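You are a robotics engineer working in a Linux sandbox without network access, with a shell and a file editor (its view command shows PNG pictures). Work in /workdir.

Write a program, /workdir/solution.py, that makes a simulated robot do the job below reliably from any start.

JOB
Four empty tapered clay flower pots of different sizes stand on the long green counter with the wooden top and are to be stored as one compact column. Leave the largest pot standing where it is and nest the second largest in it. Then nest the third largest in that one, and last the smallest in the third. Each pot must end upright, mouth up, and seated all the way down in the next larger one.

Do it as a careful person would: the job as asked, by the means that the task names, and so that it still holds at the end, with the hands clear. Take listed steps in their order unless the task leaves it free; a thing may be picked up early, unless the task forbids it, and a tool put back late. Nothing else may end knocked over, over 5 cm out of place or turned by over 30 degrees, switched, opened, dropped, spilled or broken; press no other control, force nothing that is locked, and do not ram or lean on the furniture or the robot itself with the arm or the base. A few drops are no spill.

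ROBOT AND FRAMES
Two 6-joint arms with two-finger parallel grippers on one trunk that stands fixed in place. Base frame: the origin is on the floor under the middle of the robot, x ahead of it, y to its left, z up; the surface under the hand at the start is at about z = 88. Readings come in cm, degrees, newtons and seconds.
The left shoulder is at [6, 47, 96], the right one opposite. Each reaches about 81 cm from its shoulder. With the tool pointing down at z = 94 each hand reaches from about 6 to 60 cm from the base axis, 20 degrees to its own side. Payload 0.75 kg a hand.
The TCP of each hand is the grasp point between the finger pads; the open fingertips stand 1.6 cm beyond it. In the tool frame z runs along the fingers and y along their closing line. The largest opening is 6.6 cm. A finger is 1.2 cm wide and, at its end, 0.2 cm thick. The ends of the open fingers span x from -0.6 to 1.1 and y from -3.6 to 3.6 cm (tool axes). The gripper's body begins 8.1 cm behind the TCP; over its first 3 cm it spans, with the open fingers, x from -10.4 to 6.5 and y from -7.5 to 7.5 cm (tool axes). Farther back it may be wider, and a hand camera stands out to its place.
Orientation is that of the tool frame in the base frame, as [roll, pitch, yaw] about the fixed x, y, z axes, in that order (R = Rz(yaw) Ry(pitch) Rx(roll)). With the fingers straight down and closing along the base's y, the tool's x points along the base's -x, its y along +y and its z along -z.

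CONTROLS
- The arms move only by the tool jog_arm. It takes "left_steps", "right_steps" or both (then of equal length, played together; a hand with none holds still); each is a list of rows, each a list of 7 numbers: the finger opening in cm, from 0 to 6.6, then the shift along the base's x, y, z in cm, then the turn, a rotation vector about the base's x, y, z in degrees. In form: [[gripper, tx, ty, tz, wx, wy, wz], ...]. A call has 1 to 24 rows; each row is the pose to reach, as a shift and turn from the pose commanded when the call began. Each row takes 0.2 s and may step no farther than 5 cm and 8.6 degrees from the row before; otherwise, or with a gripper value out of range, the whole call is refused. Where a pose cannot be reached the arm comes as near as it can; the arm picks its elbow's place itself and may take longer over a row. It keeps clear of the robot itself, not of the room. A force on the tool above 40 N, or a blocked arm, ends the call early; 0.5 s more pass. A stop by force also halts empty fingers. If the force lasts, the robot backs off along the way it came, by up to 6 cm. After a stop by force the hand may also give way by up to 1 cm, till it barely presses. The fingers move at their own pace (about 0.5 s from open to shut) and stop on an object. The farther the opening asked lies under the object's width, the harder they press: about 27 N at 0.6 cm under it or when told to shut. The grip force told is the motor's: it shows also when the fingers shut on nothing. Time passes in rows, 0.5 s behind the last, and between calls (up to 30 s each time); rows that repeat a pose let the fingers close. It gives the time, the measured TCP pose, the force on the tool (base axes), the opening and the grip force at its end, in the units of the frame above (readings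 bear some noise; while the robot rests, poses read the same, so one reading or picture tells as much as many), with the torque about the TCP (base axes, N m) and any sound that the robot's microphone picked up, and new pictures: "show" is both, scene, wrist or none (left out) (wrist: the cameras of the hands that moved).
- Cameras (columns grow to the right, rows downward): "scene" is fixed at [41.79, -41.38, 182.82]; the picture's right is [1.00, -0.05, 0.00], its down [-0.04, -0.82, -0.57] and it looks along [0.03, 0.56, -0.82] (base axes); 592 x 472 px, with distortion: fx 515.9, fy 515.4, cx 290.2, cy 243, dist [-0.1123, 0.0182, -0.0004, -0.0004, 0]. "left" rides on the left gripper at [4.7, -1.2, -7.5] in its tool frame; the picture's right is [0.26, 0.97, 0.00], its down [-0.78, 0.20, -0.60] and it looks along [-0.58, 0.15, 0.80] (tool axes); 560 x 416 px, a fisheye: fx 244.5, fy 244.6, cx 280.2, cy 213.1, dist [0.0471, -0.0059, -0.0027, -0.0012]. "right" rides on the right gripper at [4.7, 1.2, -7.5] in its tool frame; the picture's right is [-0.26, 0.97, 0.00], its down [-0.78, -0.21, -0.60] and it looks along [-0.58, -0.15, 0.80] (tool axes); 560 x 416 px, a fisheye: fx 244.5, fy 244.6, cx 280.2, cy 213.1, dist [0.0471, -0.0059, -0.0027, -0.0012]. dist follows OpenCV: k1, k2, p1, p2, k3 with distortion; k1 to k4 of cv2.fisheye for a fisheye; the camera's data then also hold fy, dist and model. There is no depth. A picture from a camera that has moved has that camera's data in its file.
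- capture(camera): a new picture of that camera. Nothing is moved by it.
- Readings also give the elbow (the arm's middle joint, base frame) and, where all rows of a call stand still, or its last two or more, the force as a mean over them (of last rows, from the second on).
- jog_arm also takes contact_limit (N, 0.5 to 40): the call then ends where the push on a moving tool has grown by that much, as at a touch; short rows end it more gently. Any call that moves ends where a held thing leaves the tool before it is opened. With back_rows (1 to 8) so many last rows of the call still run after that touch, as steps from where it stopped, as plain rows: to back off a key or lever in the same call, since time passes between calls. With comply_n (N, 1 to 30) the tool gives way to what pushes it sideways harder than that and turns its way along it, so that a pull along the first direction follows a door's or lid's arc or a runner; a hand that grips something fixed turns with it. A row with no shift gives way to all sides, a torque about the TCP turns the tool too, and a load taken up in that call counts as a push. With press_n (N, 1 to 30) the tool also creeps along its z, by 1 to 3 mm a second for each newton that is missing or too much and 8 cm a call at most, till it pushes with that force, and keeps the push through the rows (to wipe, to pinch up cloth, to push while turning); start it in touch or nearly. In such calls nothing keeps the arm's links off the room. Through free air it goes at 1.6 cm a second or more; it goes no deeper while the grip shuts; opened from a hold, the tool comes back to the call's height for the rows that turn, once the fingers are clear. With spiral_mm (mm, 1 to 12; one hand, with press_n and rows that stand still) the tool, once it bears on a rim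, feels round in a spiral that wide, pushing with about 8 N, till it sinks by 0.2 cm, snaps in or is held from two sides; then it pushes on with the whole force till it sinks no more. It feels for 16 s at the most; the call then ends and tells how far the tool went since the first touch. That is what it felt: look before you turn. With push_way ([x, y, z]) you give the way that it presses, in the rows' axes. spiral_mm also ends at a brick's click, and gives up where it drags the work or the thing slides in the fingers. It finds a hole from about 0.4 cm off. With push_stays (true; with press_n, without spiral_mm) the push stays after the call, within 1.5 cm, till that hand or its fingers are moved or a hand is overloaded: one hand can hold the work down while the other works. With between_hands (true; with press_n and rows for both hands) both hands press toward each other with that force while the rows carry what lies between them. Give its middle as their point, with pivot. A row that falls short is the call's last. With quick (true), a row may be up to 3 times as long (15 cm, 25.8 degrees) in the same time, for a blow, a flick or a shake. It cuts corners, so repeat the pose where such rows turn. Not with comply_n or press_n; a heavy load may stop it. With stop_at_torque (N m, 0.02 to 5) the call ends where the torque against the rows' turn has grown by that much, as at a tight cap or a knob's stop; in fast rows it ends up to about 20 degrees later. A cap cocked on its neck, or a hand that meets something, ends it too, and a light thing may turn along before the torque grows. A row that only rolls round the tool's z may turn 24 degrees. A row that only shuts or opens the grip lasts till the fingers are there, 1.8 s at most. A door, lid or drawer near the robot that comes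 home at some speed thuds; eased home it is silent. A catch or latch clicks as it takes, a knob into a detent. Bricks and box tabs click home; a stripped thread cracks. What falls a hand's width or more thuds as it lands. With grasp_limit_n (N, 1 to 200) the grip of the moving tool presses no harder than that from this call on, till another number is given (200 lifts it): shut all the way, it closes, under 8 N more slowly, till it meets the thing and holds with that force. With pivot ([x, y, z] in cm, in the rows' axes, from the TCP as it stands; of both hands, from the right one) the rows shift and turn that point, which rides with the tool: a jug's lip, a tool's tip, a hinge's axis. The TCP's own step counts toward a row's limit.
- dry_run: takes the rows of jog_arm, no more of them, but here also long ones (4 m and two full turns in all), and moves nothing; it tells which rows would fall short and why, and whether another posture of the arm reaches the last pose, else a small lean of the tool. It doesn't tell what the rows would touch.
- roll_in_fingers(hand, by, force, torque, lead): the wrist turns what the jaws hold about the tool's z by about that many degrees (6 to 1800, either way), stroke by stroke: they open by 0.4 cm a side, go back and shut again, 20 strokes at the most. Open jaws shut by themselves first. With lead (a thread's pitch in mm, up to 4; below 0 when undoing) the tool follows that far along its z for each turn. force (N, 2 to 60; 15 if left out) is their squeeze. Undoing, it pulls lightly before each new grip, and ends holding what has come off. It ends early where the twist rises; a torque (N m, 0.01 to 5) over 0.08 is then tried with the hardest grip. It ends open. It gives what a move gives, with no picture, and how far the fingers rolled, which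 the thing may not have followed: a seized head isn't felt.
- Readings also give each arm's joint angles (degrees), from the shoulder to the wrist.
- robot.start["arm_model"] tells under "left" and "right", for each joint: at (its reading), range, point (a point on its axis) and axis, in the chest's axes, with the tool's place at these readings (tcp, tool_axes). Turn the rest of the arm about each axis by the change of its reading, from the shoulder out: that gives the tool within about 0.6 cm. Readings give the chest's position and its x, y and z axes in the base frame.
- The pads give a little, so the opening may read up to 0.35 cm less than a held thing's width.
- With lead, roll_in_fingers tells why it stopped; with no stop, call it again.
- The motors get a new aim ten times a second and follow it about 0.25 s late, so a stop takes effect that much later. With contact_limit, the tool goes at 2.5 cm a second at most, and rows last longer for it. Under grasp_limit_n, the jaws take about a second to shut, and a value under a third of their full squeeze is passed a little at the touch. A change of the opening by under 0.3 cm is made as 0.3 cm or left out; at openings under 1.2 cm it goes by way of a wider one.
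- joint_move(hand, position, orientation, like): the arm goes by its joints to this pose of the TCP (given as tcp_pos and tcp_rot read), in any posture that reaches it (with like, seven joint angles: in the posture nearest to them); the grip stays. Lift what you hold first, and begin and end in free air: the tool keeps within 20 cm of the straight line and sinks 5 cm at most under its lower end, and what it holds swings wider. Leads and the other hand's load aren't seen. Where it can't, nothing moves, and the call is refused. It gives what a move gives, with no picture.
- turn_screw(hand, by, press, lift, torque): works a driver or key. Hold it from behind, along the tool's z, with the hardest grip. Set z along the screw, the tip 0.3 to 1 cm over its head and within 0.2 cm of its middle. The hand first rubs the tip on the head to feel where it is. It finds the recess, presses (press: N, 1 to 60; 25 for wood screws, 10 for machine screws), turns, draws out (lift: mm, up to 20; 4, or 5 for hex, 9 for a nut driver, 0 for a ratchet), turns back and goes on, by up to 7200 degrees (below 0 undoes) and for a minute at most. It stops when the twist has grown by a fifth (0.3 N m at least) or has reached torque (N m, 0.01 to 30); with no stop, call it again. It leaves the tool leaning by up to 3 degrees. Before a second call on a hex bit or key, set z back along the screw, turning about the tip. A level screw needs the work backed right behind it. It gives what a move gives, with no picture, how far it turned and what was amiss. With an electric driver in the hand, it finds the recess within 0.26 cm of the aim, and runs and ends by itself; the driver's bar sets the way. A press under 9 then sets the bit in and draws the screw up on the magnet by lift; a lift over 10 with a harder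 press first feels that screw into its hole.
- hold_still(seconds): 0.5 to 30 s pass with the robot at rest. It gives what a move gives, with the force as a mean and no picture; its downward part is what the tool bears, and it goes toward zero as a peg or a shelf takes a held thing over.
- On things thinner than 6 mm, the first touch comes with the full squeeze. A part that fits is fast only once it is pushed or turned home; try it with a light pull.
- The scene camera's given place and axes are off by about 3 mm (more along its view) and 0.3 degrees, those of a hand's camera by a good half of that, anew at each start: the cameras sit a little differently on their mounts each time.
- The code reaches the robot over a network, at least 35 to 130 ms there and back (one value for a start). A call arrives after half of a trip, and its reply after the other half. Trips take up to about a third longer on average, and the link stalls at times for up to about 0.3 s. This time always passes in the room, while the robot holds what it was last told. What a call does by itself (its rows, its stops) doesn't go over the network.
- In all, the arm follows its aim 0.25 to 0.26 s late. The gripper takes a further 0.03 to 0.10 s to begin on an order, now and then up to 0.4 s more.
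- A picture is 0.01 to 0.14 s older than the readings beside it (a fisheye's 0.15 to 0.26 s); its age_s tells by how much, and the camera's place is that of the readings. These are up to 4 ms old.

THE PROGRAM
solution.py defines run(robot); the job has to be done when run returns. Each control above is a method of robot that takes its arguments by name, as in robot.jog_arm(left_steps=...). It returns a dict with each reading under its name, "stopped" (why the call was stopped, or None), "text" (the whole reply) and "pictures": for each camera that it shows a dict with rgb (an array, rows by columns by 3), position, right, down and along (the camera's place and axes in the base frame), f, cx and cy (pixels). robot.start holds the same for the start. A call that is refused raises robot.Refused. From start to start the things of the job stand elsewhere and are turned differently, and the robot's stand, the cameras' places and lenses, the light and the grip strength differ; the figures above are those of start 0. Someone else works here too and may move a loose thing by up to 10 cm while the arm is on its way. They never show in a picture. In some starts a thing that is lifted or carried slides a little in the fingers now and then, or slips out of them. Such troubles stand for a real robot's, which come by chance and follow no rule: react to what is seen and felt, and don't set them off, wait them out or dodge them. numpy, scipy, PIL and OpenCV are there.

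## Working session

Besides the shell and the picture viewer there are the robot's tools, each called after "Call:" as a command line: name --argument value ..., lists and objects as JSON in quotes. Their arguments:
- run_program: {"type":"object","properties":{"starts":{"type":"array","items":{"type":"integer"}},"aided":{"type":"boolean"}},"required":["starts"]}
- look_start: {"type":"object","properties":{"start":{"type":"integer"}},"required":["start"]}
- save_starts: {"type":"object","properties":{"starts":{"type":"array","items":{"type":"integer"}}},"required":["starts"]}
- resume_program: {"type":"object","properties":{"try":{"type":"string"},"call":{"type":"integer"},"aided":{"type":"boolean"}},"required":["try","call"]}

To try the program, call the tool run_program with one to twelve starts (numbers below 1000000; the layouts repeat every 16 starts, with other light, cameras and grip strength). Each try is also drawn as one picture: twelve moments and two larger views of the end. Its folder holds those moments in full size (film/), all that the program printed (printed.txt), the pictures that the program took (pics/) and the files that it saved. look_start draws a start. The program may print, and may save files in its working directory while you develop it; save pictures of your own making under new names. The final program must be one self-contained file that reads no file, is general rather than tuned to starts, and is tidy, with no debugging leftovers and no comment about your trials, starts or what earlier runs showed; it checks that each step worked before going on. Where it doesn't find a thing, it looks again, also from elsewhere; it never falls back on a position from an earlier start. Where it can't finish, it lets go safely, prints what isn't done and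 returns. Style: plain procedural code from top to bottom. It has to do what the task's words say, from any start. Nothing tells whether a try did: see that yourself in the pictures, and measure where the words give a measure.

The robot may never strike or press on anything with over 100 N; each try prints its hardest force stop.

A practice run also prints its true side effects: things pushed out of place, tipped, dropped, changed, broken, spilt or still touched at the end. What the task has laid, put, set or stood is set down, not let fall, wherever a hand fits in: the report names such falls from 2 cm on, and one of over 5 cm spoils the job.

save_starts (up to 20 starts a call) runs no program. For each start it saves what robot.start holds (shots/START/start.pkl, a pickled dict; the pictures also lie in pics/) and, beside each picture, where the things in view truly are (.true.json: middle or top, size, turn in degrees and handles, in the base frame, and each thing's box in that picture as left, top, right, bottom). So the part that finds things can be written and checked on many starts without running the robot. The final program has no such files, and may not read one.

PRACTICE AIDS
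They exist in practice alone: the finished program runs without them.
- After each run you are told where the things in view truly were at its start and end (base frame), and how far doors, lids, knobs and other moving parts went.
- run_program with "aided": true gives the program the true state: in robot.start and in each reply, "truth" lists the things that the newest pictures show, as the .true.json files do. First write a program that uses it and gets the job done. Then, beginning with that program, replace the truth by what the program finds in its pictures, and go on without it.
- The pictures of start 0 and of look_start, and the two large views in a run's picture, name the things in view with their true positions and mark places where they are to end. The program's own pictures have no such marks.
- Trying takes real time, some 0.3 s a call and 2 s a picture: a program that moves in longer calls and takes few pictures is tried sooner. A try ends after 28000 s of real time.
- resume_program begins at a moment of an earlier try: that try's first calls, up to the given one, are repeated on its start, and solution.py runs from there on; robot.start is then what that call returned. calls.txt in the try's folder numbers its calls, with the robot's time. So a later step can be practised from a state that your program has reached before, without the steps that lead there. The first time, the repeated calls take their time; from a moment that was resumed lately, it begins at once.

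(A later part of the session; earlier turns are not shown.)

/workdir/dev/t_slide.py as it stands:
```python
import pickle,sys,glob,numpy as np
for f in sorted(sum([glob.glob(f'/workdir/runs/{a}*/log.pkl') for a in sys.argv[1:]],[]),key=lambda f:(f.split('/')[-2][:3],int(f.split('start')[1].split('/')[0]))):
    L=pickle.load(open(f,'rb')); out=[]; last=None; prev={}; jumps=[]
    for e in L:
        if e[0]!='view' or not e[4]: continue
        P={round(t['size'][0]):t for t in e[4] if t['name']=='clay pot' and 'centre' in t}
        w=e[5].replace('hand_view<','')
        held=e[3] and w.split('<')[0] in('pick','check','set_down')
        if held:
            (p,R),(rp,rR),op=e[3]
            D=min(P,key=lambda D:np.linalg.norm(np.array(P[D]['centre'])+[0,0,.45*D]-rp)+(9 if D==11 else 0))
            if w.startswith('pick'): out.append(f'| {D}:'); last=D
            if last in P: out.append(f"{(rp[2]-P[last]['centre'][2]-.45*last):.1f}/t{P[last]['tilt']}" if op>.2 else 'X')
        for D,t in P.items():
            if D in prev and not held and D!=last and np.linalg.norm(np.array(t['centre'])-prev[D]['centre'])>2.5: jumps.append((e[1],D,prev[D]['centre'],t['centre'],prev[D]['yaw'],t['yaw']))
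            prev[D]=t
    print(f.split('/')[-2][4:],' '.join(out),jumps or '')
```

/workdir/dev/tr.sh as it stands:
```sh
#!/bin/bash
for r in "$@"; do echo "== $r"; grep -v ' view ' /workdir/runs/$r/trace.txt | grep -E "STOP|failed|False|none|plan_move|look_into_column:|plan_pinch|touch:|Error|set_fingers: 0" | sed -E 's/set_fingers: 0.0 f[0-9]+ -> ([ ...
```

Call:
run_program --starts '[2,4,11,14,15,17,18,19,20,21,22,24]' --aided true

```text
start 2: the program ran to its end; ended at 187 s after 123 calls; force stops 0; side effects: none; picture: runs/028_start2/film.png
truly, at the start (base frame, cm): clay pot middle [34.2, 8.9, 92.0], turned 96.0 degrees; clay pot middle [65.6, -35.4, 91.1], turned -61.0 degrees; clay pot top [34.2, 8.9, 88.5], turned 96.0 degrees; clay pot middle [47.5, -32.4, 90.7], turned 107.0 degrees; clay pot top [65.6, -35.4, 88.5], turned -61.0 degrees; batter jug middle [41.9, 39.8, 93.0], turned 30.0 degrees; waffle iron lid middle [52.8, 67.0, 98.0], turned to -0.0 degrees (shut 0.0, open 105.0); clay pot middle [53.8, -7.7, 92.9], turned 18.0 degrees; waffle iron middle [54.5, 67.0, 92.7], turned -90.0 degrees
truly, at the end (base frame, cm): clay pot middle [54.1, -6.8, 92.9], turned 73.0 degrees; clay pot top [54.1, -6.8, 88.5], turned 28.0 degrees; clay pot middle [54.1, -6.8, 92.6], turned -62.0 degrees; clay pot top [54.1, -6.8, 89.4], turned 73.0 degrees; clay pot middle [54.1, -6.8, 94.0], turned 118.0 degrees; clay pot top [54.1, -6.8, 89.9], turned -62.0 degrees; batter jug middle [41.9, 39.8, 93.0], turned 30.0 degrees; waffle iron lid middle [52.8, 67.0, 98.0], turned to -0.0 degrees (shut 0.0, open 105.0); kettle lid middle [60.1, -68.5, 109.5], turned to -0.0 degrees (shut 0.0, open 82.0); waffle iron middle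 [54.5, 67.0, 92.7], turned -90.0 degrees; slice of bread middle [37.4, -78.0, 88.7]; kettle switch middle [50.4, -73.7, 91.8], turned to 0.0 degrees (shut 0.0, open 14.0); kettle middle [60.0, -71.3, 99.4], turned -90.0 degrees; coffee mill crank middle [70.6, -33.8, 109.5], turned to 0.0 degrees (shut 0.0, open 360.0)
truly, parts that move: waffle iron lid turns from 0 (shut) to 105 (open) degrees: -0 at the start, -0 to -0 on the way, -0 at the end; coffee mill crank turns from 0 (shut) to 360 (open) degrees: 0 at the start, 0 to 0 on the way, 0 at the end; Bougies drawer slides from 0 (shut) to 409 (open) mm: 0 at the start, 0 to 0 on the way, 0 at the end; Bouchons drawer slides from 0 (shut) to 409 (open) mm: 0 at the start, 0 to 0 on the way, 0 at the end; Serviettes drawer slides from 0 (shut) to 409 (open) mm: 0 at the start, 0 to 0 on the way, 0 at the end; kettle lid turns from 0 (shut) to 82 (open) degrees: -0 at the start, -0 to -0 on the way, -0 at the end; Moules drawer slides from 0 (shut) to 409 (open) mm: 0 at the start, 0 to 0 on the way, 0 at the end; kettle switch turns from 0 (shut) to 14 (open) degrees: 0 at the start, 0 to 0 on the way, 0 at the end

start 4: the program ran to its end; ended at 257 s after 169 calls; force stops 0; side effects: none; picture: runs/028_start4/film.png
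truly, at the start (base frame, cm): clay pot middle [33.7, 1.9, 92.0], turned -3.0 degrees; clay pot middle [66.2, -16.6, 91.1], turned -90.0 degrees; clay pot top [33.7, 1.9, 88.5], turned -3.0 degrees; clay pot middle [40.4, -10.9, 90.7], turned 79.0 degrees; clay pot top [66.2, -16.6, 88.5], turned -90.0 degrees; batter jug middle [41.9, 44.8, 93.0], turned 30.0 degrees; clay pot middle [52.5, 0.2, 92.9], turned 113.0 degrees; waffle iron lid middle [52.8, 72.0, 98.0], turned to -0.0 degrees (shut 0.0, open 105.0); waffle iron middle [54.5, 72.0, 92.7], turned -90.0 degrees
truly, at the end (base frame, cm): clay pot middle [52.3, 0.4, 92.9], turned 33.0 degrees; clay pot top [52.3, 0.4, 88.5], turned 123.0 degrees; clay pot middle [52.3, 0.3, 92.6], turned -57.0 degrees; clay pot top [52.3, 0.3, 89.4], turned 33.0 degrees; clay pot middle [52.3, 0.4, 94.0], turned 78.0 degrees; clay pot top [52.3, 0.3, 89.9], turned -57.0 degrees; batter jug middle [41.9, 44.8, 93.0], turned 30.0 degrees; kettle lid middle [60.1, -63.5, 109.5], turned to -0.0 degrees (shut 0.0, open 82.0); slice of bread middle [37.4, -73.0, 88.7]; kettle switch middle [50.3, -68.7, 91.8], turned to 0.0 degrees (shut 0.0, open 14.0); waffle iron lid middle [52.8, 72.0, 98.0], turned to -0.0 degrees (shut 0.0, open 105.0); kettle middle [60.0, -66.3, 99.4], turned -90.0 degrees; kettle base middle [60.0, -63.2, 89.1], turned -90.0 degrees; waffle iron middle [54.5, 72.0, 92.7], turned -90.0 degrees
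truly, parts that move: waffle iron lid turns from 0 (shut) to 105 (open) degrees: -0 at the start, -0 to -0 on the way, -0 at the end; coffee mill crank turns from 0 (shut) to 360 (open) degrees: 0 at the start, 0 to 0 on the way, 0 at the end; Bougies drawer slides from 0 (shut) to 409 (open) mm: 0 at the start, 0 to 0 on the way, 0 at the end; kettle lid turns from 0 (shut) to 82 (open) degrees: -0 at the start, -0 to -0 on the way, -0 at the end; Bouchons drawer slides from 0 (shut) to 409 (open) mm: 0 at the start, 0 to 0 on the way, 0 at the end; kettle switch turns from 0 (shut) to 14 (open) degrees: 0 at the start, 0 to 0 on the way, 0 at the end; Serviettes drawer slides from 0 (shut) to 409 (open) mm: 0 at the start, 0 to 0 on the way, 0 at the end; Moules drawer slides from 0 (shut) to 409 (open) mm: 0 at the start, 0 to 0 on the way, 0 at the end

start 11: the program ran to its end; ended at 309 s after 190 calls; force stops 1, the hardest at 40 N; side effects: none; picture: runs/028_start11/film.png
truly, at the start (base frame, cm): clay pot middle [34.3, 8.6, 92.0], turned 1.0 degrees; clay pot middle [55.6, -20.2, 91.1], turned 134.0 degrees; clay pot top [34.3, 8.6, 88.5], turned 1.0 degrees; clay pot middle [35.7, -8.3, 90.7], turned 39.0 degrees; clay pot top [55.6, -20.2, 88.5], turned 134.0 degrees; batter jug middle [41.9, 54.8, 93.0], turned 30.0 degrees; clay pot middle [52.9, 2.9, 92.9], turned 11.0 degrees; coffee mill crank middle [70.6, -18.8, 109.5], turned to 0.0 degrees (shut 0.0, open 360.0)
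truly, at the end (base frame, cm): clay pot middle [53.0, 3.1, 92.9], turned 0.0 degrees; clay pot top [53.0, 3.1, 88.5], turned 0.0 degrees; clay pot middle [52.9, 3.1, 92.6], turned 135.0 degrees; clay pot top [53.0, 3.2, 89.4], turned 0.0 degrees; clay pot middle [53.0, 3.1, 94.0], turned 90.0 degrees; clay pot top [52.9, 3.2, 89.9], turned 135.0 degrees; batter jug middle [41.9, 54.8, 93.0], turned 30.0 degrees; slice of bread middle [37.4, -63.0, 88.7]; kettle lid middle [60.1, -53.5, 109.5], turned to -0.0 degrees (shut 0.0, open 82.0); kettle switch middle [50.4, -58.7, 91.8], turned to 0.0 degrees (shut 0.0, open 14.0); kettle middle [60.0, -56.3, 99.4], turned -90.0 degrees; kettle base middle [60.0, -53.2, 89.1], turned -90.0 degrees; slice of bread middle [37.4, -78.0, 88.7]
truly, parts that move: coffee mill crank turns from 0 (shut) to 360 (open) degrees: 0 at the start, 0 to 0 on the way, 0 at the end; kettle lid turns from 0 (shut) to 82 (open) degrees: -0 at the start, -0 to -0 on the way, -0 at the end; Bougies drawer slides from 0 (shut) to 409 (open) mm: 0 at the start, 0 to 0 on the way, 0 at the end; kettle switch turns from 0 (shut) to 14 (open) degrees: 0 at the start, 0 to 0 on the way, 0 at the end; Bouchons drawer slides from 0 (shut) to 409 (open) mm: 0 at the start, 0 to 0 on the way, 0 at the end; Moules drawer slides from 0 (shut) to 409 (open) mm: 0 at the start, 0 to 0 on the way, 0 at the end; Serviettes drawer slides from 0 (shut) to 409 (open) mm: 0 at the start, 0 to 0 on the way, 0 at the end

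start 14: the program ran to its end; ended at 215 s after 139 calls; force stops 0; side effects: none; picture: runs/028_start14/film.png
truly, at the start (base frame, cm): clay pot middle [43.5, 9.3, 92.0], turned 173.0 degrees; clay pot top [48.0, -4.6, 88.5], turned 90.0 degrees; clay pot middle [54.1, -21.8, 91.1], turned 129.0 degrees; clay pot top [43.5, 9.3, 88.5], turned 173.0 degrees; clay pot middle [29.8, -22.5, 90.7], turned 175.0 degrees; clay pot top [54.1, -21.8, 88.5], turned 129.0 degrees; batter jug middle [36.9, 49.8, 93.0], turned 30.0 degrees; clay pot middle [48.0, -4.6, 92.9], turned 90.0 degrees; waffle iron lid middle [47.8, 77.0, 98.0], turned to -0.0 degrees (shut 0.0, open 105.0); cream jug middle [62.6, 42.6, 94.0], turned 10.0 degrees; coffee mill crank middle [65.6, -23.8, 109.5], turned to 0.0 degrees (shut 0.0, open 360.0); waffle iron middle [49.5, 77.0, 92.7], turned -90.0 degrees
truly, at the end (base frame, cm): clay pot middle [47.8, -3.8, 92.9], turned 142.0 degrees; clay pot top [47.8, -3.8, 88.5], turned 97.0 degrees; clay pot middle [47.8, -3.8, 92.6], turned 142.0 degrees; clay pot top [47.8, -3.8, 89.4], turned 142.0 degrees; clay pot middle [47.8, -3.8, 94.0], turned -173.0 degrees; clay pot top [47.8, -3.8, 89.9], turned 142.0 degrees; batter jug middle [36.9, 49.8, 93.0], turned 30.0 degrees; kettle lid middle [55.1, -58.5, 109.5], turned to -0.0 degrees (shut 0.0, open 82.0); kettle switch middle [45.4, -63.7, 91.8], turned to 0.0 degrees (shut 0.0, open 14.0); slice of bread middle [32.4, -68.0, 88.7]; kettle middle [55.0, -61.3, 99.4], turned -90.0 degrees; kettle base middle [55.0, -58.2, 89.1], turned -90.0 degrees; waffle iron lid middle [47.8, 77.0, 98.0], turned to -0.0 degrees (shut 0.0, open 105.0); cream jug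 middle [62.6, 42.6, 94.0], turned 10.0 degrees; slice of bread middle [32.4, -83.0, 88.7]; coffee mill crank middle [65.6, -23.8, 109.5], turned to 0.0 degrees (shut 0.0, open 360.0)
truly, parts that move: waffle iron lid turns from 0 (shut) to 105 (open) degrees: -0 at the start, -0 to -0 on the way, -0 at the end; coffee mill crank turns from 0 (shut) to 360 (open) degrees: 0 at the start, 0 to 0 on the way, 0 at the end; Bougies drawer slides from 0 (shut) to 409 (open) mm: 0 at the start, 0 to 0 on the way, 0 at the end; kettle lid turns from 0 (shut) to 82 (open) degrees: -0 at the start, -0 to -0 on the way, -0 at the end; Moules drawer slides from 0 (shut) to 409 (open) mm: 0 at the start, 0 to 0 on the way, 0 at the end; Bouchons drawer slides from 0 (shut) to 409 (open) mm: 0 at the start, 0 to 0 on the way, 0 at the end; kettle switch turns from 0 (shut) to 14 (open) degrees: 0 at the start, 0 to 0 on the way, 0 at the end

start 15: the program ran to its end; ended at 177 s after 120 calls; force stops 0; side effects: none; picture: runs/028_start15/film.png
truly, at the start (base frame, cm): clay pot middle [32.3, 6.8, 92.0], turned 70.0 degrees; clay pot top [45.5, -12.3, 88.5], turned -23.0 degrees; clay pot middle [68.2, -17.5, 91.1], turned -28.0 degrees; clay pot top [32.3, 6.8, 88.5], turned 70.0 degrees; clay pot middle [32.6, -18.0, 90.7], turned 6.0 degrees; clay pot top [68.2, -17.5, 88.5], turned -28.0 degrees; batter jug middle [36.9, 39.8, 93.0], turned 30.0 degrees; clay pot middle [45.5, -12.3, 92.9], turned -23.0 degrees; waffle iron lid middle [47.8, 67.0, 98.0], turned to -0.0 degrees (shut 0.0, open 105.0); waffle iron middle [49.5, 67.0, 92.7], turned -90.0 degrees; cream jug middle [62.6, 32.6, 94.0], turned 10.0 degrees
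truly, at the end (base frame, cm): clay pot middle [45.9, -12.4, 92.9], turned 59.0 degrees; clay pot top [46.0, -12.4, 88.5], turned -31.0 degrees; clay pot middle [45.9, -12.4, 92.6], turned -31.0 degrees; clay pot top [45.9, -12.4, 89.4], turned 59.0 degrees; clay pot middle [45.9, -12.4, 93.9], turned -31.0 degrees; clay pot top [45.9, -12.4, 89.9], turned -31.0 degrees; batter jug middle [36.9, 39.8, 93.0], turned 30.0 degrees; waffle iron lid middle [47.8, 67.0, 98.0], turned to -0.0 degrees (shut 0.0, open 105.0); kettle lid middle [55.1, -68.5, 109.5], turned to -0.0 degrees (shut 0.0, open 82.0); waffle iron middle [49.5, 67.0, 92.7], turned -90.0 degrees; kettle switch middle [45.3, -73.7, 91.8], turned to 0.0 degrees (shut 0.0, open 14.0); kettle middle [55.0, -71.3, 99.4], turned -90.0 degrees; slice of bread middle [32.4, -78.0, 88.7]; coffee mill crank middle [65.5, -33.8, 109.5], turned to 0.0 degrees (shut 0.0, open 360.0); kettle base middle [55.0, -68.2, 89.1], turned -90.0 degrees; cream jug middle [62.6, 32.6, 94.0], turned 10.0 degrees
truly, parts that move: waffle iron lid turns from 0 (shut) to 105 (open) degrees: -0 at the start, -0 to -0 on the way, -0 at the end; coffee mill crank turns from 0 (shut) to 360 (open) degrees: 0 at the start, 0 to 0 on the way, 0 at the end; Bougies drawer slides from 0 (shut) to 409 (open) mm: 0 at the start, 0 to 0 on the way, 0 at the end; Bouchons drawer slides from 0 (shut) to 409 (open) mm: 0 at the start, 0 to 0 on the way, 0 at the end; Serviettes drawer slides from 0 (shut) to 409 (open) mm: 0 at the start, 0 to 0 on the way, 0 at the end; waffle iron switch turns from 0 (shut) to 48 (open) degrees: 0 at the start, 0 to 0 on the way, 0 at the end; Moules drawer slides from 0 (shut) to 409 (open) mm: 0 at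 the start, 0 to 0 on the way, 0 at the end; kettle lid turns from 0 (shut) to 82 (open) degrees: -0 at the start, -0 to -0 on the way, -0 at the end

start 17: the program ran to its end; ended at 177 s after 117 calls; force stops 0; side effects: none; picture: runs/028_start17/film.png
truly, at the start (base frame, cm): clay pot middle [29.2, -0.5, 92.0], turned 57.0 degrees; clay pot middle [55.9, -26.6, 91.1], turned -19.0 degrees; clay pot top [29.2, -0.5, 88.5], turned 57.0 degrees; clay pot middle [36.6, -26.7, 90.7], turned 53.0 degrees; clay pot top [55.9, -26.6, 88.5], turned -19.0 degrees; batter jug middle [36.9, 39.8, 93.0], turned 30.0 degrees; waffle iron lid middle [47.8, 67.0, 98.0], turned to -0.0 degrees (shut 0.0, open 105.0); coffee mill crank middle [65.5, -33.8, 109.5], turned to 0.0 degrees (shut 0.0, open 360.0); waffle iron switch middle [38.3, 73.0, 91.2], turned to 0.0 degrees (shut 0.0, open 48.0); waffle iron middle [49.5, 67.0, 92.7], turned -90.0 degrees; clay pot middle [50.3, -6.0, 92.9], turned 122.0 degrees; cream jug middle [62.6, 32.6, 94.0], turned 10.0 degrees
truly, at the end (base frame, cm): clay pot middle [49.9, -6.2, 92.9], turned 37.0 degrees; clay pot top [49.9, -6.2, 88.5], turned 127.0 degrees; clay pot middle [49.9, -6.2, 92.6], turned -8.0 degrees; clay pot top [49.9, -6.2, 89.4], turned 37.0 degrees; clay pot middle [49.9, -6.2, 94.0], turned 82.0 degrees; clay pot top [49.8, -6.2, 89.9], turned -8.0 degrees; batter jug middle [36.9, 39.8, 93.0], turned 30.0 degrees; waffle iron lid middle [47.8, 67.0, 98.0], turned to -0.0 degrees (shut 0.0, open 105.0); kettle lid middle [55.1, -68.5, 109.5], turned to -0.0 degrees (shut 0.0, open 82.0); waffle iron switch middle [38.3, 73.0, 91.2], turned to 0.0 degrees (shut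 0.0, open 48.0); waffle iron middle [49.5, 67.0, 92.7], turned -90.0 degrees; kettle switch middle [45.3, -73.7, 91.8], turned to 0.0 degrees (shut 0.0, open 14.0); kettle middle [55.0, -71.3, 99.4], turned -90.0 degrees; slice of bread middle [32.4, -78.0, 88.7]; coffee mill crank middle [65.5, -33.8, 109.5], turned to 0.0 degrees (shut 0.0, open 360.0); kettle base middle [55.0, -68.2, 89.1], turned -90.0 degrees
truly, parts that move: waffle iron lid turns from 0 (shut) to 105 (open) degrees: -0 at the start, -0 to -0 on the way, -0 at the end; coffee mill crank turns from 0 (shut) to 360 (open) degrees: 0 at the start, 0 to 0 on the way, 0 at the end; waffle iron switch turns from 0 (shut) to 48 (open) degrees: 0 at the start, 0 to 0 on the way, 0 at the end; Bougies drawer slides from 0 (shut) to 409 (open) mm: 0 at the start, 0 to 0 on the way, 0 at the end; kettle lid turns from 0 (shut) to 82 (open) degrees: -0 at the start, -0 to -0 on the way, -0 at the end; Bouchons drawer slides from 0 (shut) to 409 (open) mm: 0 at the start, 0 to 0 on the way, 0 at the end; Moules drawer slides from 0 (shut) to 409 (open) mm: 0 at the start, 0 to 0 on the way, 0 at the end; kettle switch turns from 0 (shut) to 14 (open) degrees: 0 at the start, 0 to 0 on the way, 0 at the end

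start 18: the program ran to its end; ended at 207 s after 132 calls; force stops 0; side effects: none; picture: runs/028_start18/film.png
truly, at the start (base frame, cm): clay pot middle [34.2, 8.9, 92.0], turned 96.0 degrees; clay pot top [53.8, -7.7, 88.5], turned 18.0 degrees; clay pot middle [65.6, -35.4, 91.1], turned -61.0 degrees; clay pot top [34.2, 8.9, 88.5], turned 96.0 degrees; clay pot middle [47.5, -32.4, 90.7], turned 107.0 degrees; clay pot top [65.6, -35.4, 88.5], turned -61.0 degrees; batter jug middle [41.9, 39.8, 93.0], turned 30.0 degrees; waffle iron lid middle [52.8, 67.0, 98.0], turned to -0.0 degrees (shut 0.0, open 105.0); clay pot middle [53.8, -7.7, 92.9], turned 18.0 degrees; waffle iron middle [54.5, 67.0, 92.7], turned -90.0 degrees; coffee mill crank middle [70.5, -33.8, 109.5], turned to 0.0 degrees (shut 0.0, open 360.0)
truly, at the end (base frame, cm): clay pot middle [54.0, -6.8, 92.9], turned 72.0 degrees; clay pot top [54.0, -6.8, 88.5], turned 27.0 degrees; clay pot middle [54.0, -6.8, 92.6], turned -63.0 degrees; clay pot top [54.0, -6.8, 89.4], turned 72.0 degrees; clay pot middle [54.0, -6.8, 94.0], turned 117.0 degrees; clay pot top [54.0, -6.8, 89.9], turned -63.0 degrees; batter jug middle [41.9, 39.8, 93.0], turned 30.0 degrees; waffle iron lid middle [52.8, 67.0, 98.0], turned to -0.0 degrees (shut 0.0, open 105.0); kettle lid middle [60.1, -68.5, 109.5], turned to -0.0 degrees (shut 0.0, open 82.0); waffle iron middle [54.5, 67.0, 92.7], turned -90.0 degrees; slice of bread middle [37.4, -78.0, 88.7]; kettle switch middle [50.3, -73.7, 91.8], turned to 0.0 degrees (shut 0.0, open 14.0); kettle middle [60.0, -71.3, 99.4], turned -90.0 degrees; coffee mill crank middle [70.5, -33.8, 109.5], turned to 0.0 degrees (shut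 0.0, open 360.0)
truly, parts that move: waffle iron lid turns from 0 (shut) to 105 (open) degrees: -0 at the start, -0 to -0 on the way, -0 at the end; coffee mill crank turns from 0 (shut) to 360 (open) degrees: 0 at the start, 0 to 0 on the way, 0 at the end; Bougies drawer slides from 0 (shut) to 409 (open) mm: 0 at the start, 0 to 0 on the way, 0 at the end; kettle lid turns from 0 (shut) to 82 (open) degrees: -0 at the start, -0 to -0 on the way, -0 at the end; Bouchons drawer slides from 0 (shut) to 409 (open) mm: 0 at the start, 0 to 0 on the way, 0 at the end; Serviettes drawer slides from 0 (shut) to 409 (open) mm: 0 at the start, 0 to 0 on the way, 0 at the end; Moules drawer slides from 0 (shut) to 409 (open) mm: 0 at the start, 0 to 0 on the way, 0 at the end; kettle switch turns from 0 (shut) to 14 (open) degrees: 0 at the start, 0 to 0 on the way, 0 at the end

start 19: the program ran to its end; ended at 217 s after 137 calls; force stops 0; side effects: none; picture: runs/028_start19/film.png
truly, at the start (base frame, cm): clay pot middle [33.1, 22.0, 92.0], turned 67.0 degrees; clay pot top [48.1, -1.5, 88.5], turned -179.0 degrees; clay pot middle [58.7, -25.7, 91.1], turned -40.0 degrees; clay pot top [33.1, 22.0, 88.5], turned 67.0 degrees; clay pot middle [32.8, -5.9, 90.7], turned -20.0 degrees; clay pot top [58.7, -25.7, 88.5], turned -40.0 degrees; batter jug middle [36.9, 49.8, 93.0], turned 30.0 degrees; clay pot middle [48.1, -1.5, 92.9], turned -179.0 degrees; waffle iron lid middle [47.8, 77.0, 98.0], turned to -0.0 degrees (shut 0.0, open 105.0); coffee mill crank middle [65.5, -23.8, 109.5], turned to 0.0 degrees (shut 0.0, open 360.0); cream jug middle [62.6, 42.6, 94.0], turned 10.0 degrees; waffle iron middle [49.5, 77.0, 92.7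], turned -90.0 degrees
truly, at the end (base frame, cm): clay pot middle [47.6, -0.8, 92.9], turned 53.0 degrees; clay pot top [47.6, -0.8, 88.5], turned -172.0 degrees; clay pot middle [47.6, -0.8, 92.6], turned 8.0 degrees; clay pot top [47.6, -0.8, 89.4], turned 53.0 degrees; clay pot middle [47.6, -0.8, 94.0], turned 8.0 degrees; clay pot top [47.6, -0.8, 89.9], turned 8.0 degrees; batter jug middle [36.9, 49.8, 93.0], turned 30.0 degrees; kettle lid middle [55.1, -58.5, 109.5], turned to -0.0 degrees (shut 0.0, open 82.0); kettle switch middle [45.3, -63.7, 91.8], turned to 0.0 degrees (shut 0.0, open 14.0); slice of bread middle [32.4, -68.0, 88.7]; kettle middle [55.0, -61.3, 99.4], turned -90.0 degrees; kettle base middle [55.0, -58.2, 89.1], turned -90.0 degrees; waffle iron lid middle [47.8, 77.0, 98.0], turned to -0.0 degrees (shut 0.0, open 105.0); cream jug middle [62.6, 42.6, 94.0], turned 10.0 degrees; slice of bread middle [32.4, -83.0, 88.7]; waffle iron middle [49.5, 77.0, 92.7], turned -90.0 degrees
truly, parts that move: waffle iron lid turns from 0 (shut) to 105 (open) degrees: -0 at the start, -0 to -0 on the way, -0 at the end; coffee mill crank turns from 0 (shut) to 360 (open) degrees: 0 at the start, 0 to 0 on the way, 0 at the end; kettle lid turns from 0 (shut) to 82 (open) degrees: -0 at the start, -0 to -0 on the way, -0 at the end; Bougies drawer slides from 0 (shut) to 409 (open) mm: 0 at the start, 0 to 0 on the way, 0 at the end; Moules drawer slides from 0 (shut) to 409 (open) mm: 0 at the start, 0 to 0 on the way, 0 at the end; Bouchons drawer slides from 0 (shut) to 409 (open) mm: 0 at the start, 0 to 0 on the way, 0 at the end; kettle switch turns from 0 (shut) to 14 (open) degrees: 0 at the start, 0 to 0 on the way, 0 at the end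; Serviettes drawer slides from 0 (shut) to 409 (open) mm: 0 at the start, 0 to 0 on the way, 0 at the end

start 20: the program ran to its end; ended at 298 s after 202 calls; force stops 0; side effects: none; picture: runs/028_start20/film.png
truly, at the start (base frame, cm): clay pot middle [33.7, 1.9, 92.0], turned -3.0 degrees; clay pot middle [66.2, -16.6, 91.1], turned -90.0 degrees; clay pot top [33.7, 1.9, 88.5], turned -3.0 degrees; clay pot middle [40.4, -10.9, 90.7], turned 79.0 degrees; clay pot top [66.2, -16.6, 88.5], turned -90.0 degrees; clay pot middle [52.5, 0.2, 92.9], turned 113.0 degrees; coffee mill crank middle [70.5, -28.8, 109.5], turned to 0.0 degrees (shut 0.0, open 360.0)
truly, at the end (base frame, cm): clay pot middle [52.8, 0.0, 92.9], turned 19.0 degrees; clay pot top [52.8, 0.0, 88.5], turned 109.0 degrees; clay pot middle [52.9, 0.2, 93.5], turned -53.0 degrees; clay pot top [52.8, 0.0, 89.4], turned 19.0 degrees; clay pot middle [52.9, 0.2, 95.8], turned 66.0 degrees; clay pot top [52.9, 0.2, 90.9], turned -53.0 degrees; kettle lid middle [60.1, -63.5, 109.5], turned to -0.0 degrees (shut 0.0, open 82.0); slice of bread middle [37.4, -73.0, 88.7]; kettle switch middle [50.3, -68.7, 91.8], turned to 0.0 degrees (shut 0.0, open 14.0); kettle middle [60.0, -66.3, 99.4], turned -90.0 degrees; kettle base middle [60.0, -63.2, 89.1], turned -90.0 degrees
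truly, parts that move: coffee mill crank turns from 0 (shut) to 360 (open) degrees: 0 at the start, 0 to 0 on the way, 0 at the end; waffle iron lid turns from 0 (shut) to 105 (open) degrees: -0 at the start, -0 to -0 on the way, -0 at the end; waffle iron switch turns from 0 (shut) to 48 (open) degrees: 0 at the start, 0 to 0 on the way, 0 at the end; kettle lid turns from 0 (shut) to 82 (open) degrees: -0 at the start, -0 to -0 on the way, -0 at the end; Bougies drawer slides from 0 (shut) to 409 (open) mm: 0 at the start, 0 to 0 on the way, 0 at the end; Moules drawer slides from 0 (shut) to 409 (open) mm: 0 at the start, 0 to 0 on the way, 0 at the end; Bouchons drawer slides from 0 (shut) to 409 (open) mm: 0 at the start, 0 to 0 on the way, 0 at the end; kettle switch turns from 0 (shut) to 14 (open) degrees: 0 at the start, 0 to 0 on the way, 0 at the end
Not done: the pot of 7 cm is in the column, but not all the way down.
Not done: the pot of 6 cm is in the column, but not all the way down.

start 21: the program ran to its end; ended at 211 s after 127 calls; force stops 0; side effects: none; picture: runs/028_start21/film.png
truly, at the start (base frame, cm): clay pot middle [36.6, 15.0, 92.0], turned 40.0 degrees; clay pot middle [57.0, -12.5, 91.1], turned 159.0 degrees; clay pot top [36.6, 15.0, 88.5], turned 40.0 degrees; clay pot middle [38.8, -5.9, 90.7], turned 25.0 degrees; clay pot top [57.0, -12.5, 88.5], turned 159.0 degrees; clay pot middle [54.9, 0.4, 92.9], turned -89.0 degrees
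truly, at the end (base frame, cm): clay pot middle [54.9, 0.8, 92.9], turned 44.0 degrees; clay pot top [54.9, 0.8, 88.5], turned -91.0 degrees; clay pot middle [54.9, 0.8, 92.6], turned 134.0 degrees; clay pot top [54.9, 0.8, 89.4], turned 44.0 degrees; clay pot middle [54.9, 0.8, 94.0], turned 44.0 degrees; clay pot top [54.9, 0.8, 89.9], turned 134.0 degrees; slice of bread middle [37.4, -63.0, 88.7]; kettle lid middle [60.1, -53.5, 109.5], turned to -0.0 degrees (shut 0.0, open 82.0); kettle switch middle [50.3, -58.7, 91.8], turned to 0.0 degrees (shut 0.0, open 14.0); kettle middle [60.0, -56.3, 99.4], turned -90.0 degrees; slice of bread middle [37.4, -78.0, 88.7]; kettle base middle [60.0, -53.2, 89.1], turned -90.0 degrees
truly, parts that move: coffee mill crank turns from 0 (shut) to 360 (open) degrees: 0 at the start, 0 to 0 on the way, 0 at the end; kettle lid turns from 0 (shut) to 82 (open) degrees: -0 at the start, -0 to -0 on the way, -0 at the end; Bougies drawer slides from 0 (shut) to 409 (open) mm: 0 at the start, 0 to 0 on the way, 0 at the end; kettle switch turns from 0 (shut) to 14 (open) degrees: 0 at the start, 0 to 0 on the way, 0 at the end; Bouchons drawer slides from 0 (shut) to 409 (open) mm: 0 at the start, 0 to 0 on the way, 0 at the end; Moules drawer slides from 0 (shut) to 409 (open) mm: 0 at the start, 0 to 0 on the way, 0 at the end; Serviettes drawer slides from 0 (shut) to 409 (open) mm: 0 at the start, 0 to 0 on the way, 0 at the end

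start 22: the program ran to its end; ended at 292 s after 221 calls; force stops 0; side effects: none; picture: runs/028_start22/film.png
truly, at the start (base frame, cm): clay pot middle [33.6, 0.7, 92.0], turned 96.0 degrees; clay pot middle [64.3, -35.3, 91.1], turned -152.0 degrees; clay pot top [33.6, 0.7, 88.5], turned 96.0 degrees; clay pot middle [49.3, -19.8, 90.7], turned 27.0 degrees; clay pot top [64.3, -35.3, 88.5], turned -152.0 degrees; batter jug middle [41.9, 44.8, 93.0], turned 30.0 degrees; waffle iron lid middle [52.8, 72.0, 98.0], turned to -0.0 degrees (shut 0.0, open 105.0); clay pot middle [59.2, -5.1, 92.9], turned 173.0 degrees; waffle iron middle [54.5, 72.0, 92.7], turned -90.0 degrees; coffee mill crank middle [70.5, -28.8, 109.5], turned to 0.0 degrees (shut 0.0, open 360.0)
truly, at the end (base frame, cm): clay pot middle [58.9, -5.7, 92.9], turned 44.0 degrees; clay pot top [59.0, -5.7, 88.5], turned 179.0 degrees; clay pot middle [58.9, -5.7, 92.6], turned -136.0 degrees; clay pot top [58.9, -5.7, 89.4], turned 44.0 degrees; clay pot middle [58.9, -5.7, 94.0], turned -1.0 degrees; clay pot top [58.9, -5.8, 89.9], turned -136.0 degrees; batter jug middle [41.9, 44.8, 93.0], turned 30.0 degrees; kettle lid middle [60.1, -63.5, 109.5], turned to -0.0 degrees (shut 0.0, open 82.0); slice of bread middle [37.4, -73.0, 88.7]; waffle iron lid middle [52.8, 72.0, 98.0], turned to -0.0 degrees (shut 0.0, open 105.0); kettle middle [60.0, -66.3, 99.4], turned -90.0 degrees; waffle iron middle [54.5, 72.0, 92.7], turned -90.0 degrees; kettle base middle [60.0, -63.2, 89.1], turned -90.0 degrees
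truly, parts that move: waffle iron lid turns from 0 (shut) to 105 (open) degrees: -0 at the start, -0 to -0 on the way, -0 at the end; coffee mill crank turns from 0 (shut) to 360 (open) degrees: 0 at the start, 0 to 0 on the way, 0 at the end; Bougies drawer slides from 0 (shut) to 409 (open) mm: 0 at the start, 0 to 0 on the way, 0 at the end; kettle lid turns from 0 (shut) to 82 (open) degrees: -0 at the start, -0 to -0 on the way, -0 at the end; Moules drawer slides from 0 (shut) to 409 (open) mm: 0 at the start, 0 to 0 on the way, 0 at the end; Bouchons drawer slides from 0 (shut) to 409 (open) mm: 0 at the start, 0 to 0 on the way, 0 at the end

start 24: the program ran to its end; ended at 189 s after 118 calls; force stops 0; side effects: none; picture: runs/028_start24/film.png
truly, at the start (base frame, cm): clay pot middle [32.8, 4.8, 92.0], turned -7.0 degrees; clay pot top [46.6, -5.0, 88.5], turned 82.0 degrees; clay pot middle [50.2, -28.8, 91.1], turned 179.0 degrees; clay pot top [32.8, 4.8, 88.5], turned -7.0 degrees; clay pot middle [36.1, -31.2, 90.7], turned -96.0 degrees; clay pot top [50.2, -28.8, 88.5], turned 179.0 degrees; batter jug middle [36.9, 39.8, 93.0], turned 30.0 degrees; waffle iron lid middle [47.8, 67.0, 98.0], turned to -0.0 degrees (shut 0.0, open 105.0); clay pot middle [46.6, -5.0, 92.9], turned 82.0 degrees; waffle iron middle [49.5, 67.0, 92.7], turned -90.0 degrees; coffee mill crank middle [65.5, -33.8, 109.5], turned to 0.0 degrees (shut 0.0, open 360.0); cream jug middle [62.6, 32.6, 94.0], turned 10.0 degrees
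truly, at the end (base frame, cm): clay pot middle [46.6, -4.9, 92.9], turned 8.0 degrees; clay pot top [46.6, -4.9, 88.5], turned 98.0 degrees; clay pot middle [46.6, -4.9, 92.6], turned -172.0 degrees; clay pot top [46.6, -4.9, 89.4], turned 8.0 degrees; clay pot middle [46.6, -4.9, 93.9], turned -82.0 degrees; clay pot top [46.6, -4.9, 89.9], turned -172.0 degrees; batter jug middle [36.9, 39.8, 93.0], turned 30.0 degrees; waffle iron lid middle [47.8, 67.0, 98.0], turned to -0.0 degrees (shut 0.0, open 105.0); kettle lid middle [55.1, -68.5, 109.5], turned to -0.0 degrees (shut 0.0, open 82.0); waffle iron middle [49.5, 67.0, 92.7], turned -90.0 degrees; kettle switch middle [45.3, -73.7, 91.8], turned to 0.0 degrees (shut 0.0, open 14.0); coffee mill crank middle [65.5, -33.8, 109.5], turned to 0.0 degrees (shut 0.0, open 360.0); kettle middle [55.0, -71.3, 99.4], turned -90.0 degrees; slice of bread middle [32.4, -78.0, 88.7]; kettle base middle [55.0, -68.2, 89.1], turned -90.0 degrees; cream jug middle [62.6, 32.6, 94.0], turned 10.0 degrees
truly, parts that move: waffle iron lid turns from 0 (shut) to 105 (open) degrees: -0 at the start, -0 to -0 on the way, -0 at the end; coffee mill crank turns from 0 (shut) to 360 (open) degrees: 0 at the start, 0 to 0 on the way, 0 at the end; Bougies drawer slides from 0 (shut) to 409 (open) mm: 0 at the start, 0 to 0 on the way, 0 at the end; kettle lid turns from 0 (shut) to 82 (open) degrees: -0 at the start, -0 to -0 on the way, -0 at the end; Bouchons drawer slides from 0 (shut) to 409 (open) mm: 0 at the start, 0 to 0 on the way, 0 at the end; kettle switch turns from 0 (shut) to 14 (open) degrees: 0 at the start, 0 to 0 on the way, 0 at the end; waffle iron switch turns from 0 (shut) to 48 (open) degrees: 0 at the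 start, 0 to 0 on the way, 0 at the end; Moules drawer slides from 0 (shut) to 409 (open) mm: 0 at the start, 0 to 0 on the way, 0 at the end
```

```bash
cd /workdir; python dev/sm.py 028; python dev/t_slide.py 028; bash dev/tr.sh 028_start20 028_start11 028_start22
```

```text
028_start2 L2 9:92.9 7:92.6 6:94.0 col 0.9cm 10deg pinches 8 moves 3  
028_start4 L4 9:92.9 7:92.6 6:94.0 col 0.3cm 10deg pinches 11 moves 3  
028_start11 L11 9:92.9 7:92.6 6:94.0 col 0.2cm -11deg pinches 9 moves 5 {'slip': 1, 'force': 1, 'followF': 1, 'travelF': 1} 
028_start14 L14 9:92.9 7:92.6 6:94.0 col 0.8cm 7deg pinches 8 moves 3  
028_start15 L15 9:92.9 7:92.6 6:93.9 col 0.5cm -8deg pinches 6 moves 3 {'slip': 1, 'followF': 1} 
028_start17 L1 9:92.9 7:92.6 6:94.0 col 0.4cm 5deg pinches 7 moves 3  
028_start18 L2 9:92.9 7:92.6 6:94.0 col 0.9cm 9deg pinches 8 moves 3  
028_start19 L3 9:92.9 7:92.6 6:94.0 col 0.9cm 7deg pinches 9 moves 3  
028_start20 L4 9:92.9 7:93.5 6:95.8 col 0.4cm -4deg pinches 17 moves 3  Not done: the pot of 7 cm is in the column, but not all the way down. Not done: 
028_start21 L5 9:92.9 7:92.6 6:94.0 col 0.4cm -2deg pinches 6 moves 3 {'sightF': 1} 
028_start22 L6 9:92.9 7:92.6 6:94.0 col 0.6cm 6deg pinches 17 moves 4 {'slip': 1, 'sightF': 1, 'followF': 1, 'travelF': 1} 
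028_start24 L8 9:92.9 7:92.6 6:93.9 col 0.1cm 16deg pinches 6 moves 3  
start2 | 9: 0.5/t0 0.4/t5 0.4/t9 0.6/t5 0.8/t0 | 7: 0.8/t1 0.4/t6 0.3/t11 0.4/t5 0.5/t1 | 6: 0.7/t0 1.1/t6 0.9/t11 1.0/t5 1.1/t1 
start4 | 9: 0.5/t0 0.7/t5 0.3/t10 0.5/t5 0.6/t0 | 7: 1.5/t0 2.8/t8 2.4/t10 2.6/t5 2.5/t2 | 6: 1.3/t2 1.4/t5 1.2/t12 1.3/t6 1.3/t2 
start11 | 9: 1.5/t1 2.2/t8 2.5/t7 2.2/t5 2.5/t3 | 7: 1.3/t6 2.3/t7 2.3/t9 2.2/t4 2.2/t1 | 6: 1.8/t2 X | 6: -1.5/t73 0.9/t6 | 6: 1.8/t2 2.0/t6 1.8/t10 2.3/t4 2.2/t1 
start14 | 9: 0.7/t0 0.8/t4 0.3/t12 0.6/t5 0.7/t1 | 7: 0.4/t0 0.3/t5 -0.1/t12 0.3/t4 0.4/t1 | 6: 0.5/t2 1.0/t5 0.9/t11 1.1/t5 1.3/t1 
start15 | 9: 2.1/t6 2.0/t1 1.7/t9 1.9/t4 X | 7: 1.3/t1 1.6/t5 1.2/t12 1.4/t6 1.6/t0 | 6: 1.3/t1 1.1/t6 1.1/t11 1.2/t5 1.3/t1 
start17 | 9: 0.8/t1 1.5/t9 1.2/t11 1.3/t5 1.4/t1 | 7: 1.3/t1 1.8/t5 1.4/t11 1.5/t4 1.5/t1 | 6: 1.1/t2 1.3/t5 1.0/t11 1.2/t4 1.1/t1 
start18 | 9: 0.6/t1 0.9/t3 0.7/t9 1.2/t1 1.0/t3 | 7: 1.1/t2 0.9/t6 0.9/t11 1.0/t4 1.1/t1 | 6: 0.7/t3 0.8/t6 0.5/t11 0.6/t4 1.2/t1 
start19 | 9: 1.3/t0 1.6/t5 1.2/t11 1.2/t5 1.3/t0 | 7: 1.2/t2 1.6/t5 1.4/t10 1.5/t5 1.4/t0 | 6: 1.0/t1 1.6/t4 1.4/t10 1.3/t4 1.4/t0 
start20 | 9: 0.3/t1 0.2/t6 0.2/t11 0.4/t5 0.4/t1 | 7: 1.0/t1 1.4/t3 1.1/t12 1.1/t6 1.1/t2 | 6: 1.3/t1 1.4/t5 1.3/t11 1.4/t6 1.5/t1 
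start21 | 9: 0.7/t0 0.3/t6 0.2/t11 0.4/t5 0.5/t0 | 7: 1.3/t0 1.1/t8 0.9/t12 1.1/t6 1.2/t1 | 6: 1.0/t2 0.7/t7 0.7/t12 0.8/t6 0.9/t1 
start22 | 9: 0.1/t1 0.4/t3 -0.0/t11 0.0/t5 0.0/t2 | 7: 0.6/t3 1.3/t4 0.6/t12 0.8/t7 0.9/t1 | 6: 0.4/t3 X | 6: 0.5/t0 0.8/t5 0.3/t12 0.5/t6 0.6/t1 
start24 | 9: 0.8/t0 0.2/t7 0.1/t11 0.4/t5 0.4/t1 | 7: 0.5/t1 0.9/t4 0.5/t10 0.7/t4 0.6/t1 | 6: 0.7/t1 1.0/t4 0.8/t11 0.8/t5 0.8/t1 
== 028_start20
#5 plan_pinch: right c14 t39 h24
w0.88@24 w0.48@42 w0.44@42 
#29 plan_move: 9.0 left t42 s-1 o3.0 c16 h-66>-48 nest True goal [52.9 0.4 99.3]
w0.41@-66 
#51 touch: miss [0.1 -0.0 -0.5] F [14 -14 4] lower_into_column
#56 look_into_column: 9.0 -0.92 true [0.0 0.0 -0.9] col [52.8 0.0]y109 t0 dyaw 0
#56 plan_move: 7.0 right t45 s1 o3.0 c16 h30>42 nest True goal [53.3 0.0 97.1]
w0.54@30 w0.78@38 w0.61@20 w0.71@10 w0.65@28 w0.78@40 w0.82@16 
#123 touch: miss [0.1 0.1 -0.1] F [10 13 2] lower_into_column
#128 look_into_column: 7.0 -0.30 true [0.0 0.1 -1.2] col [52.8 0.0]y109 t0 dyaw 18
#128 plan_move: 6.0 right t42 s-1 o3.0 c16 h42>42 nest True goal [52.9 0.5 97.6]
w0.68@42 w0.68@59 w0.78@28 w0.54@46 w0.71@52 w0.44@36 
#194 touch: miss [0.1 0.0 0.8] F [-6 -5 -1] lower_into_column
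#199 look_into_column: 6.0 1.95 true [0.1 0.2 0.6] col [52.8 0.0]y109 t2 dyaw 2
== 028_start11
#7 plan_pinch: left c14 t39 h-24
w0.45@-24 w0.42@-24 
#23 touch: miss [-0.1 0.3 -0.0] F [-14 13 -0] feel_flat
#26 plan_move: 9.0 left t36 s-1 o3.0 c14 h-60>-69 nest True goal [52.4 2.6 99.5]
w0.55@-60 w0.7@-52 w0.4@-68 
#67 touch: miss [0.1 0.0 0.1] F [-9 8 -6] lower_into_column
#72 look_into_column: 9.0 -0.87 true [0.0 0.0 -0.9] col [52.8 3.2]y2 t0 dyaw 0
#72 plan_move: 7.0 right t48 s-1 o3.0 c18 h24>21 nest True goal [52.8 2.4 98.3]
w0.47@24 
#101 STOP stopped in row 3 (right hand): the force on the tool passed its limit at 40 N (the readings are from after the stop); the commanded pose is 
#101 touch: miss [-0.0 -0.0 0.7] F [-6 -8 -5] lower_into_column
#106 look_into_column: 7.0 -1.25 true [0.0 0.0 -2.1] col [52.8 3.2]y2 t0 dyaw 0
#106 plan_move: 6.0 left t33 s-1 o3.0 c12 h-72>-69 nest True goal [52.3 4.4 96.5]
w0.38@-72 
#131 STOP stopped in row 24 (left hand): the held thing left the tool; the commanded pose is now the measured one | heard: thud stops so far: 1, the h
#131 reach: failed miss [0.1 -0.1 0.3] travel<carry
#131 travel: failed
#134 follow: False
#135 plan_move: 6.0 left t18- s1 o3.0 c10 h25>24 nest False goal [36.0 10.0 93.4]
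w0.5@21 
#156 touch: miss [0.2 0.2 0.5] F [2 0 3] set_down
#158 plan_move: 6.0 left t30 s1 o3.0 c12 h-48>-24 nest True goal [52.3 4.4 96.5]
w0.38@-48 
#182 touch: miss [0.2 0.1 0.2] F [12 -11 7] lower_into_column
#187 look_into_column: 6.0 0.90 true [0.0 0.0 -1.2] col [53.0 3.1]y0 t0 dyaw 0
== 028_start22
#4 plan_pinch: right c17 t48 h24
w0.48@24 w0.44@24 
#16 plan_move: 9.0 right t45 s-1 o3.0 c17 h54>24 nest True goal [59.4 -5.4 98.4]
w0.9@54 w0.42@72 
#46 sight: False
#52 touch: miss [-0.0 0.2 0.2] F [-2 -1 -3] lower_into_column
#57 look_into_column: 9.0 -0.92 true [-0.1 0.0 -0.9] col [59.0 -5.7]y179 t0 dyaw 0
#57 plan_move: 7.0 right t45 s-1 o3.0 c17 h6>24 nest True goal [59.6 -5.3 96.8]
w0.6@6 w0.48@-6 
#91 touch: miss [0.0 0.1 -0.0] F [15 12 4] lower_into_column
#96 look_into_column: 7.0 -1.35 true [-0.1 0.0 -2.1] col [59.0 -5.7]y179 t1 dyaw 0
#96 plan_move: 6.0 right t45 s-1 o3.0 c16 h30>24 nest True goal [59.5 -5.2 95.5]
w0.76@30 w0.54@48 w0.66@10 w0.48@42 
#136 STOP stopped in row 5 (right hand): the held thing left the tool; the commanded pose is now the measured one | stopped in row 5 (right hand): the
#136 reach: failed miss [1.4 -9.9 -6.3] travel<carry
#136 travel: failed
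#139 follow: False
#140 plan_move: 6.0 right t45 s-1 o3.0 c16 h30>24 nest True goal [59.5 -5.2 95.5]
w0.62@30 w0.8@18 w0.72@44 w0.52@28 w0.72@34 w0.56@16 w0.5@22 
#213 touch: miss [0.1 -0.0 -0.1] F [-6 -5 -4] lower_into_column
#218 look_into_column: 6.0 0.90 true [-0.1 0.0 -1.2] col [59.0 -5.7]y179 t1 dyaw 0
```

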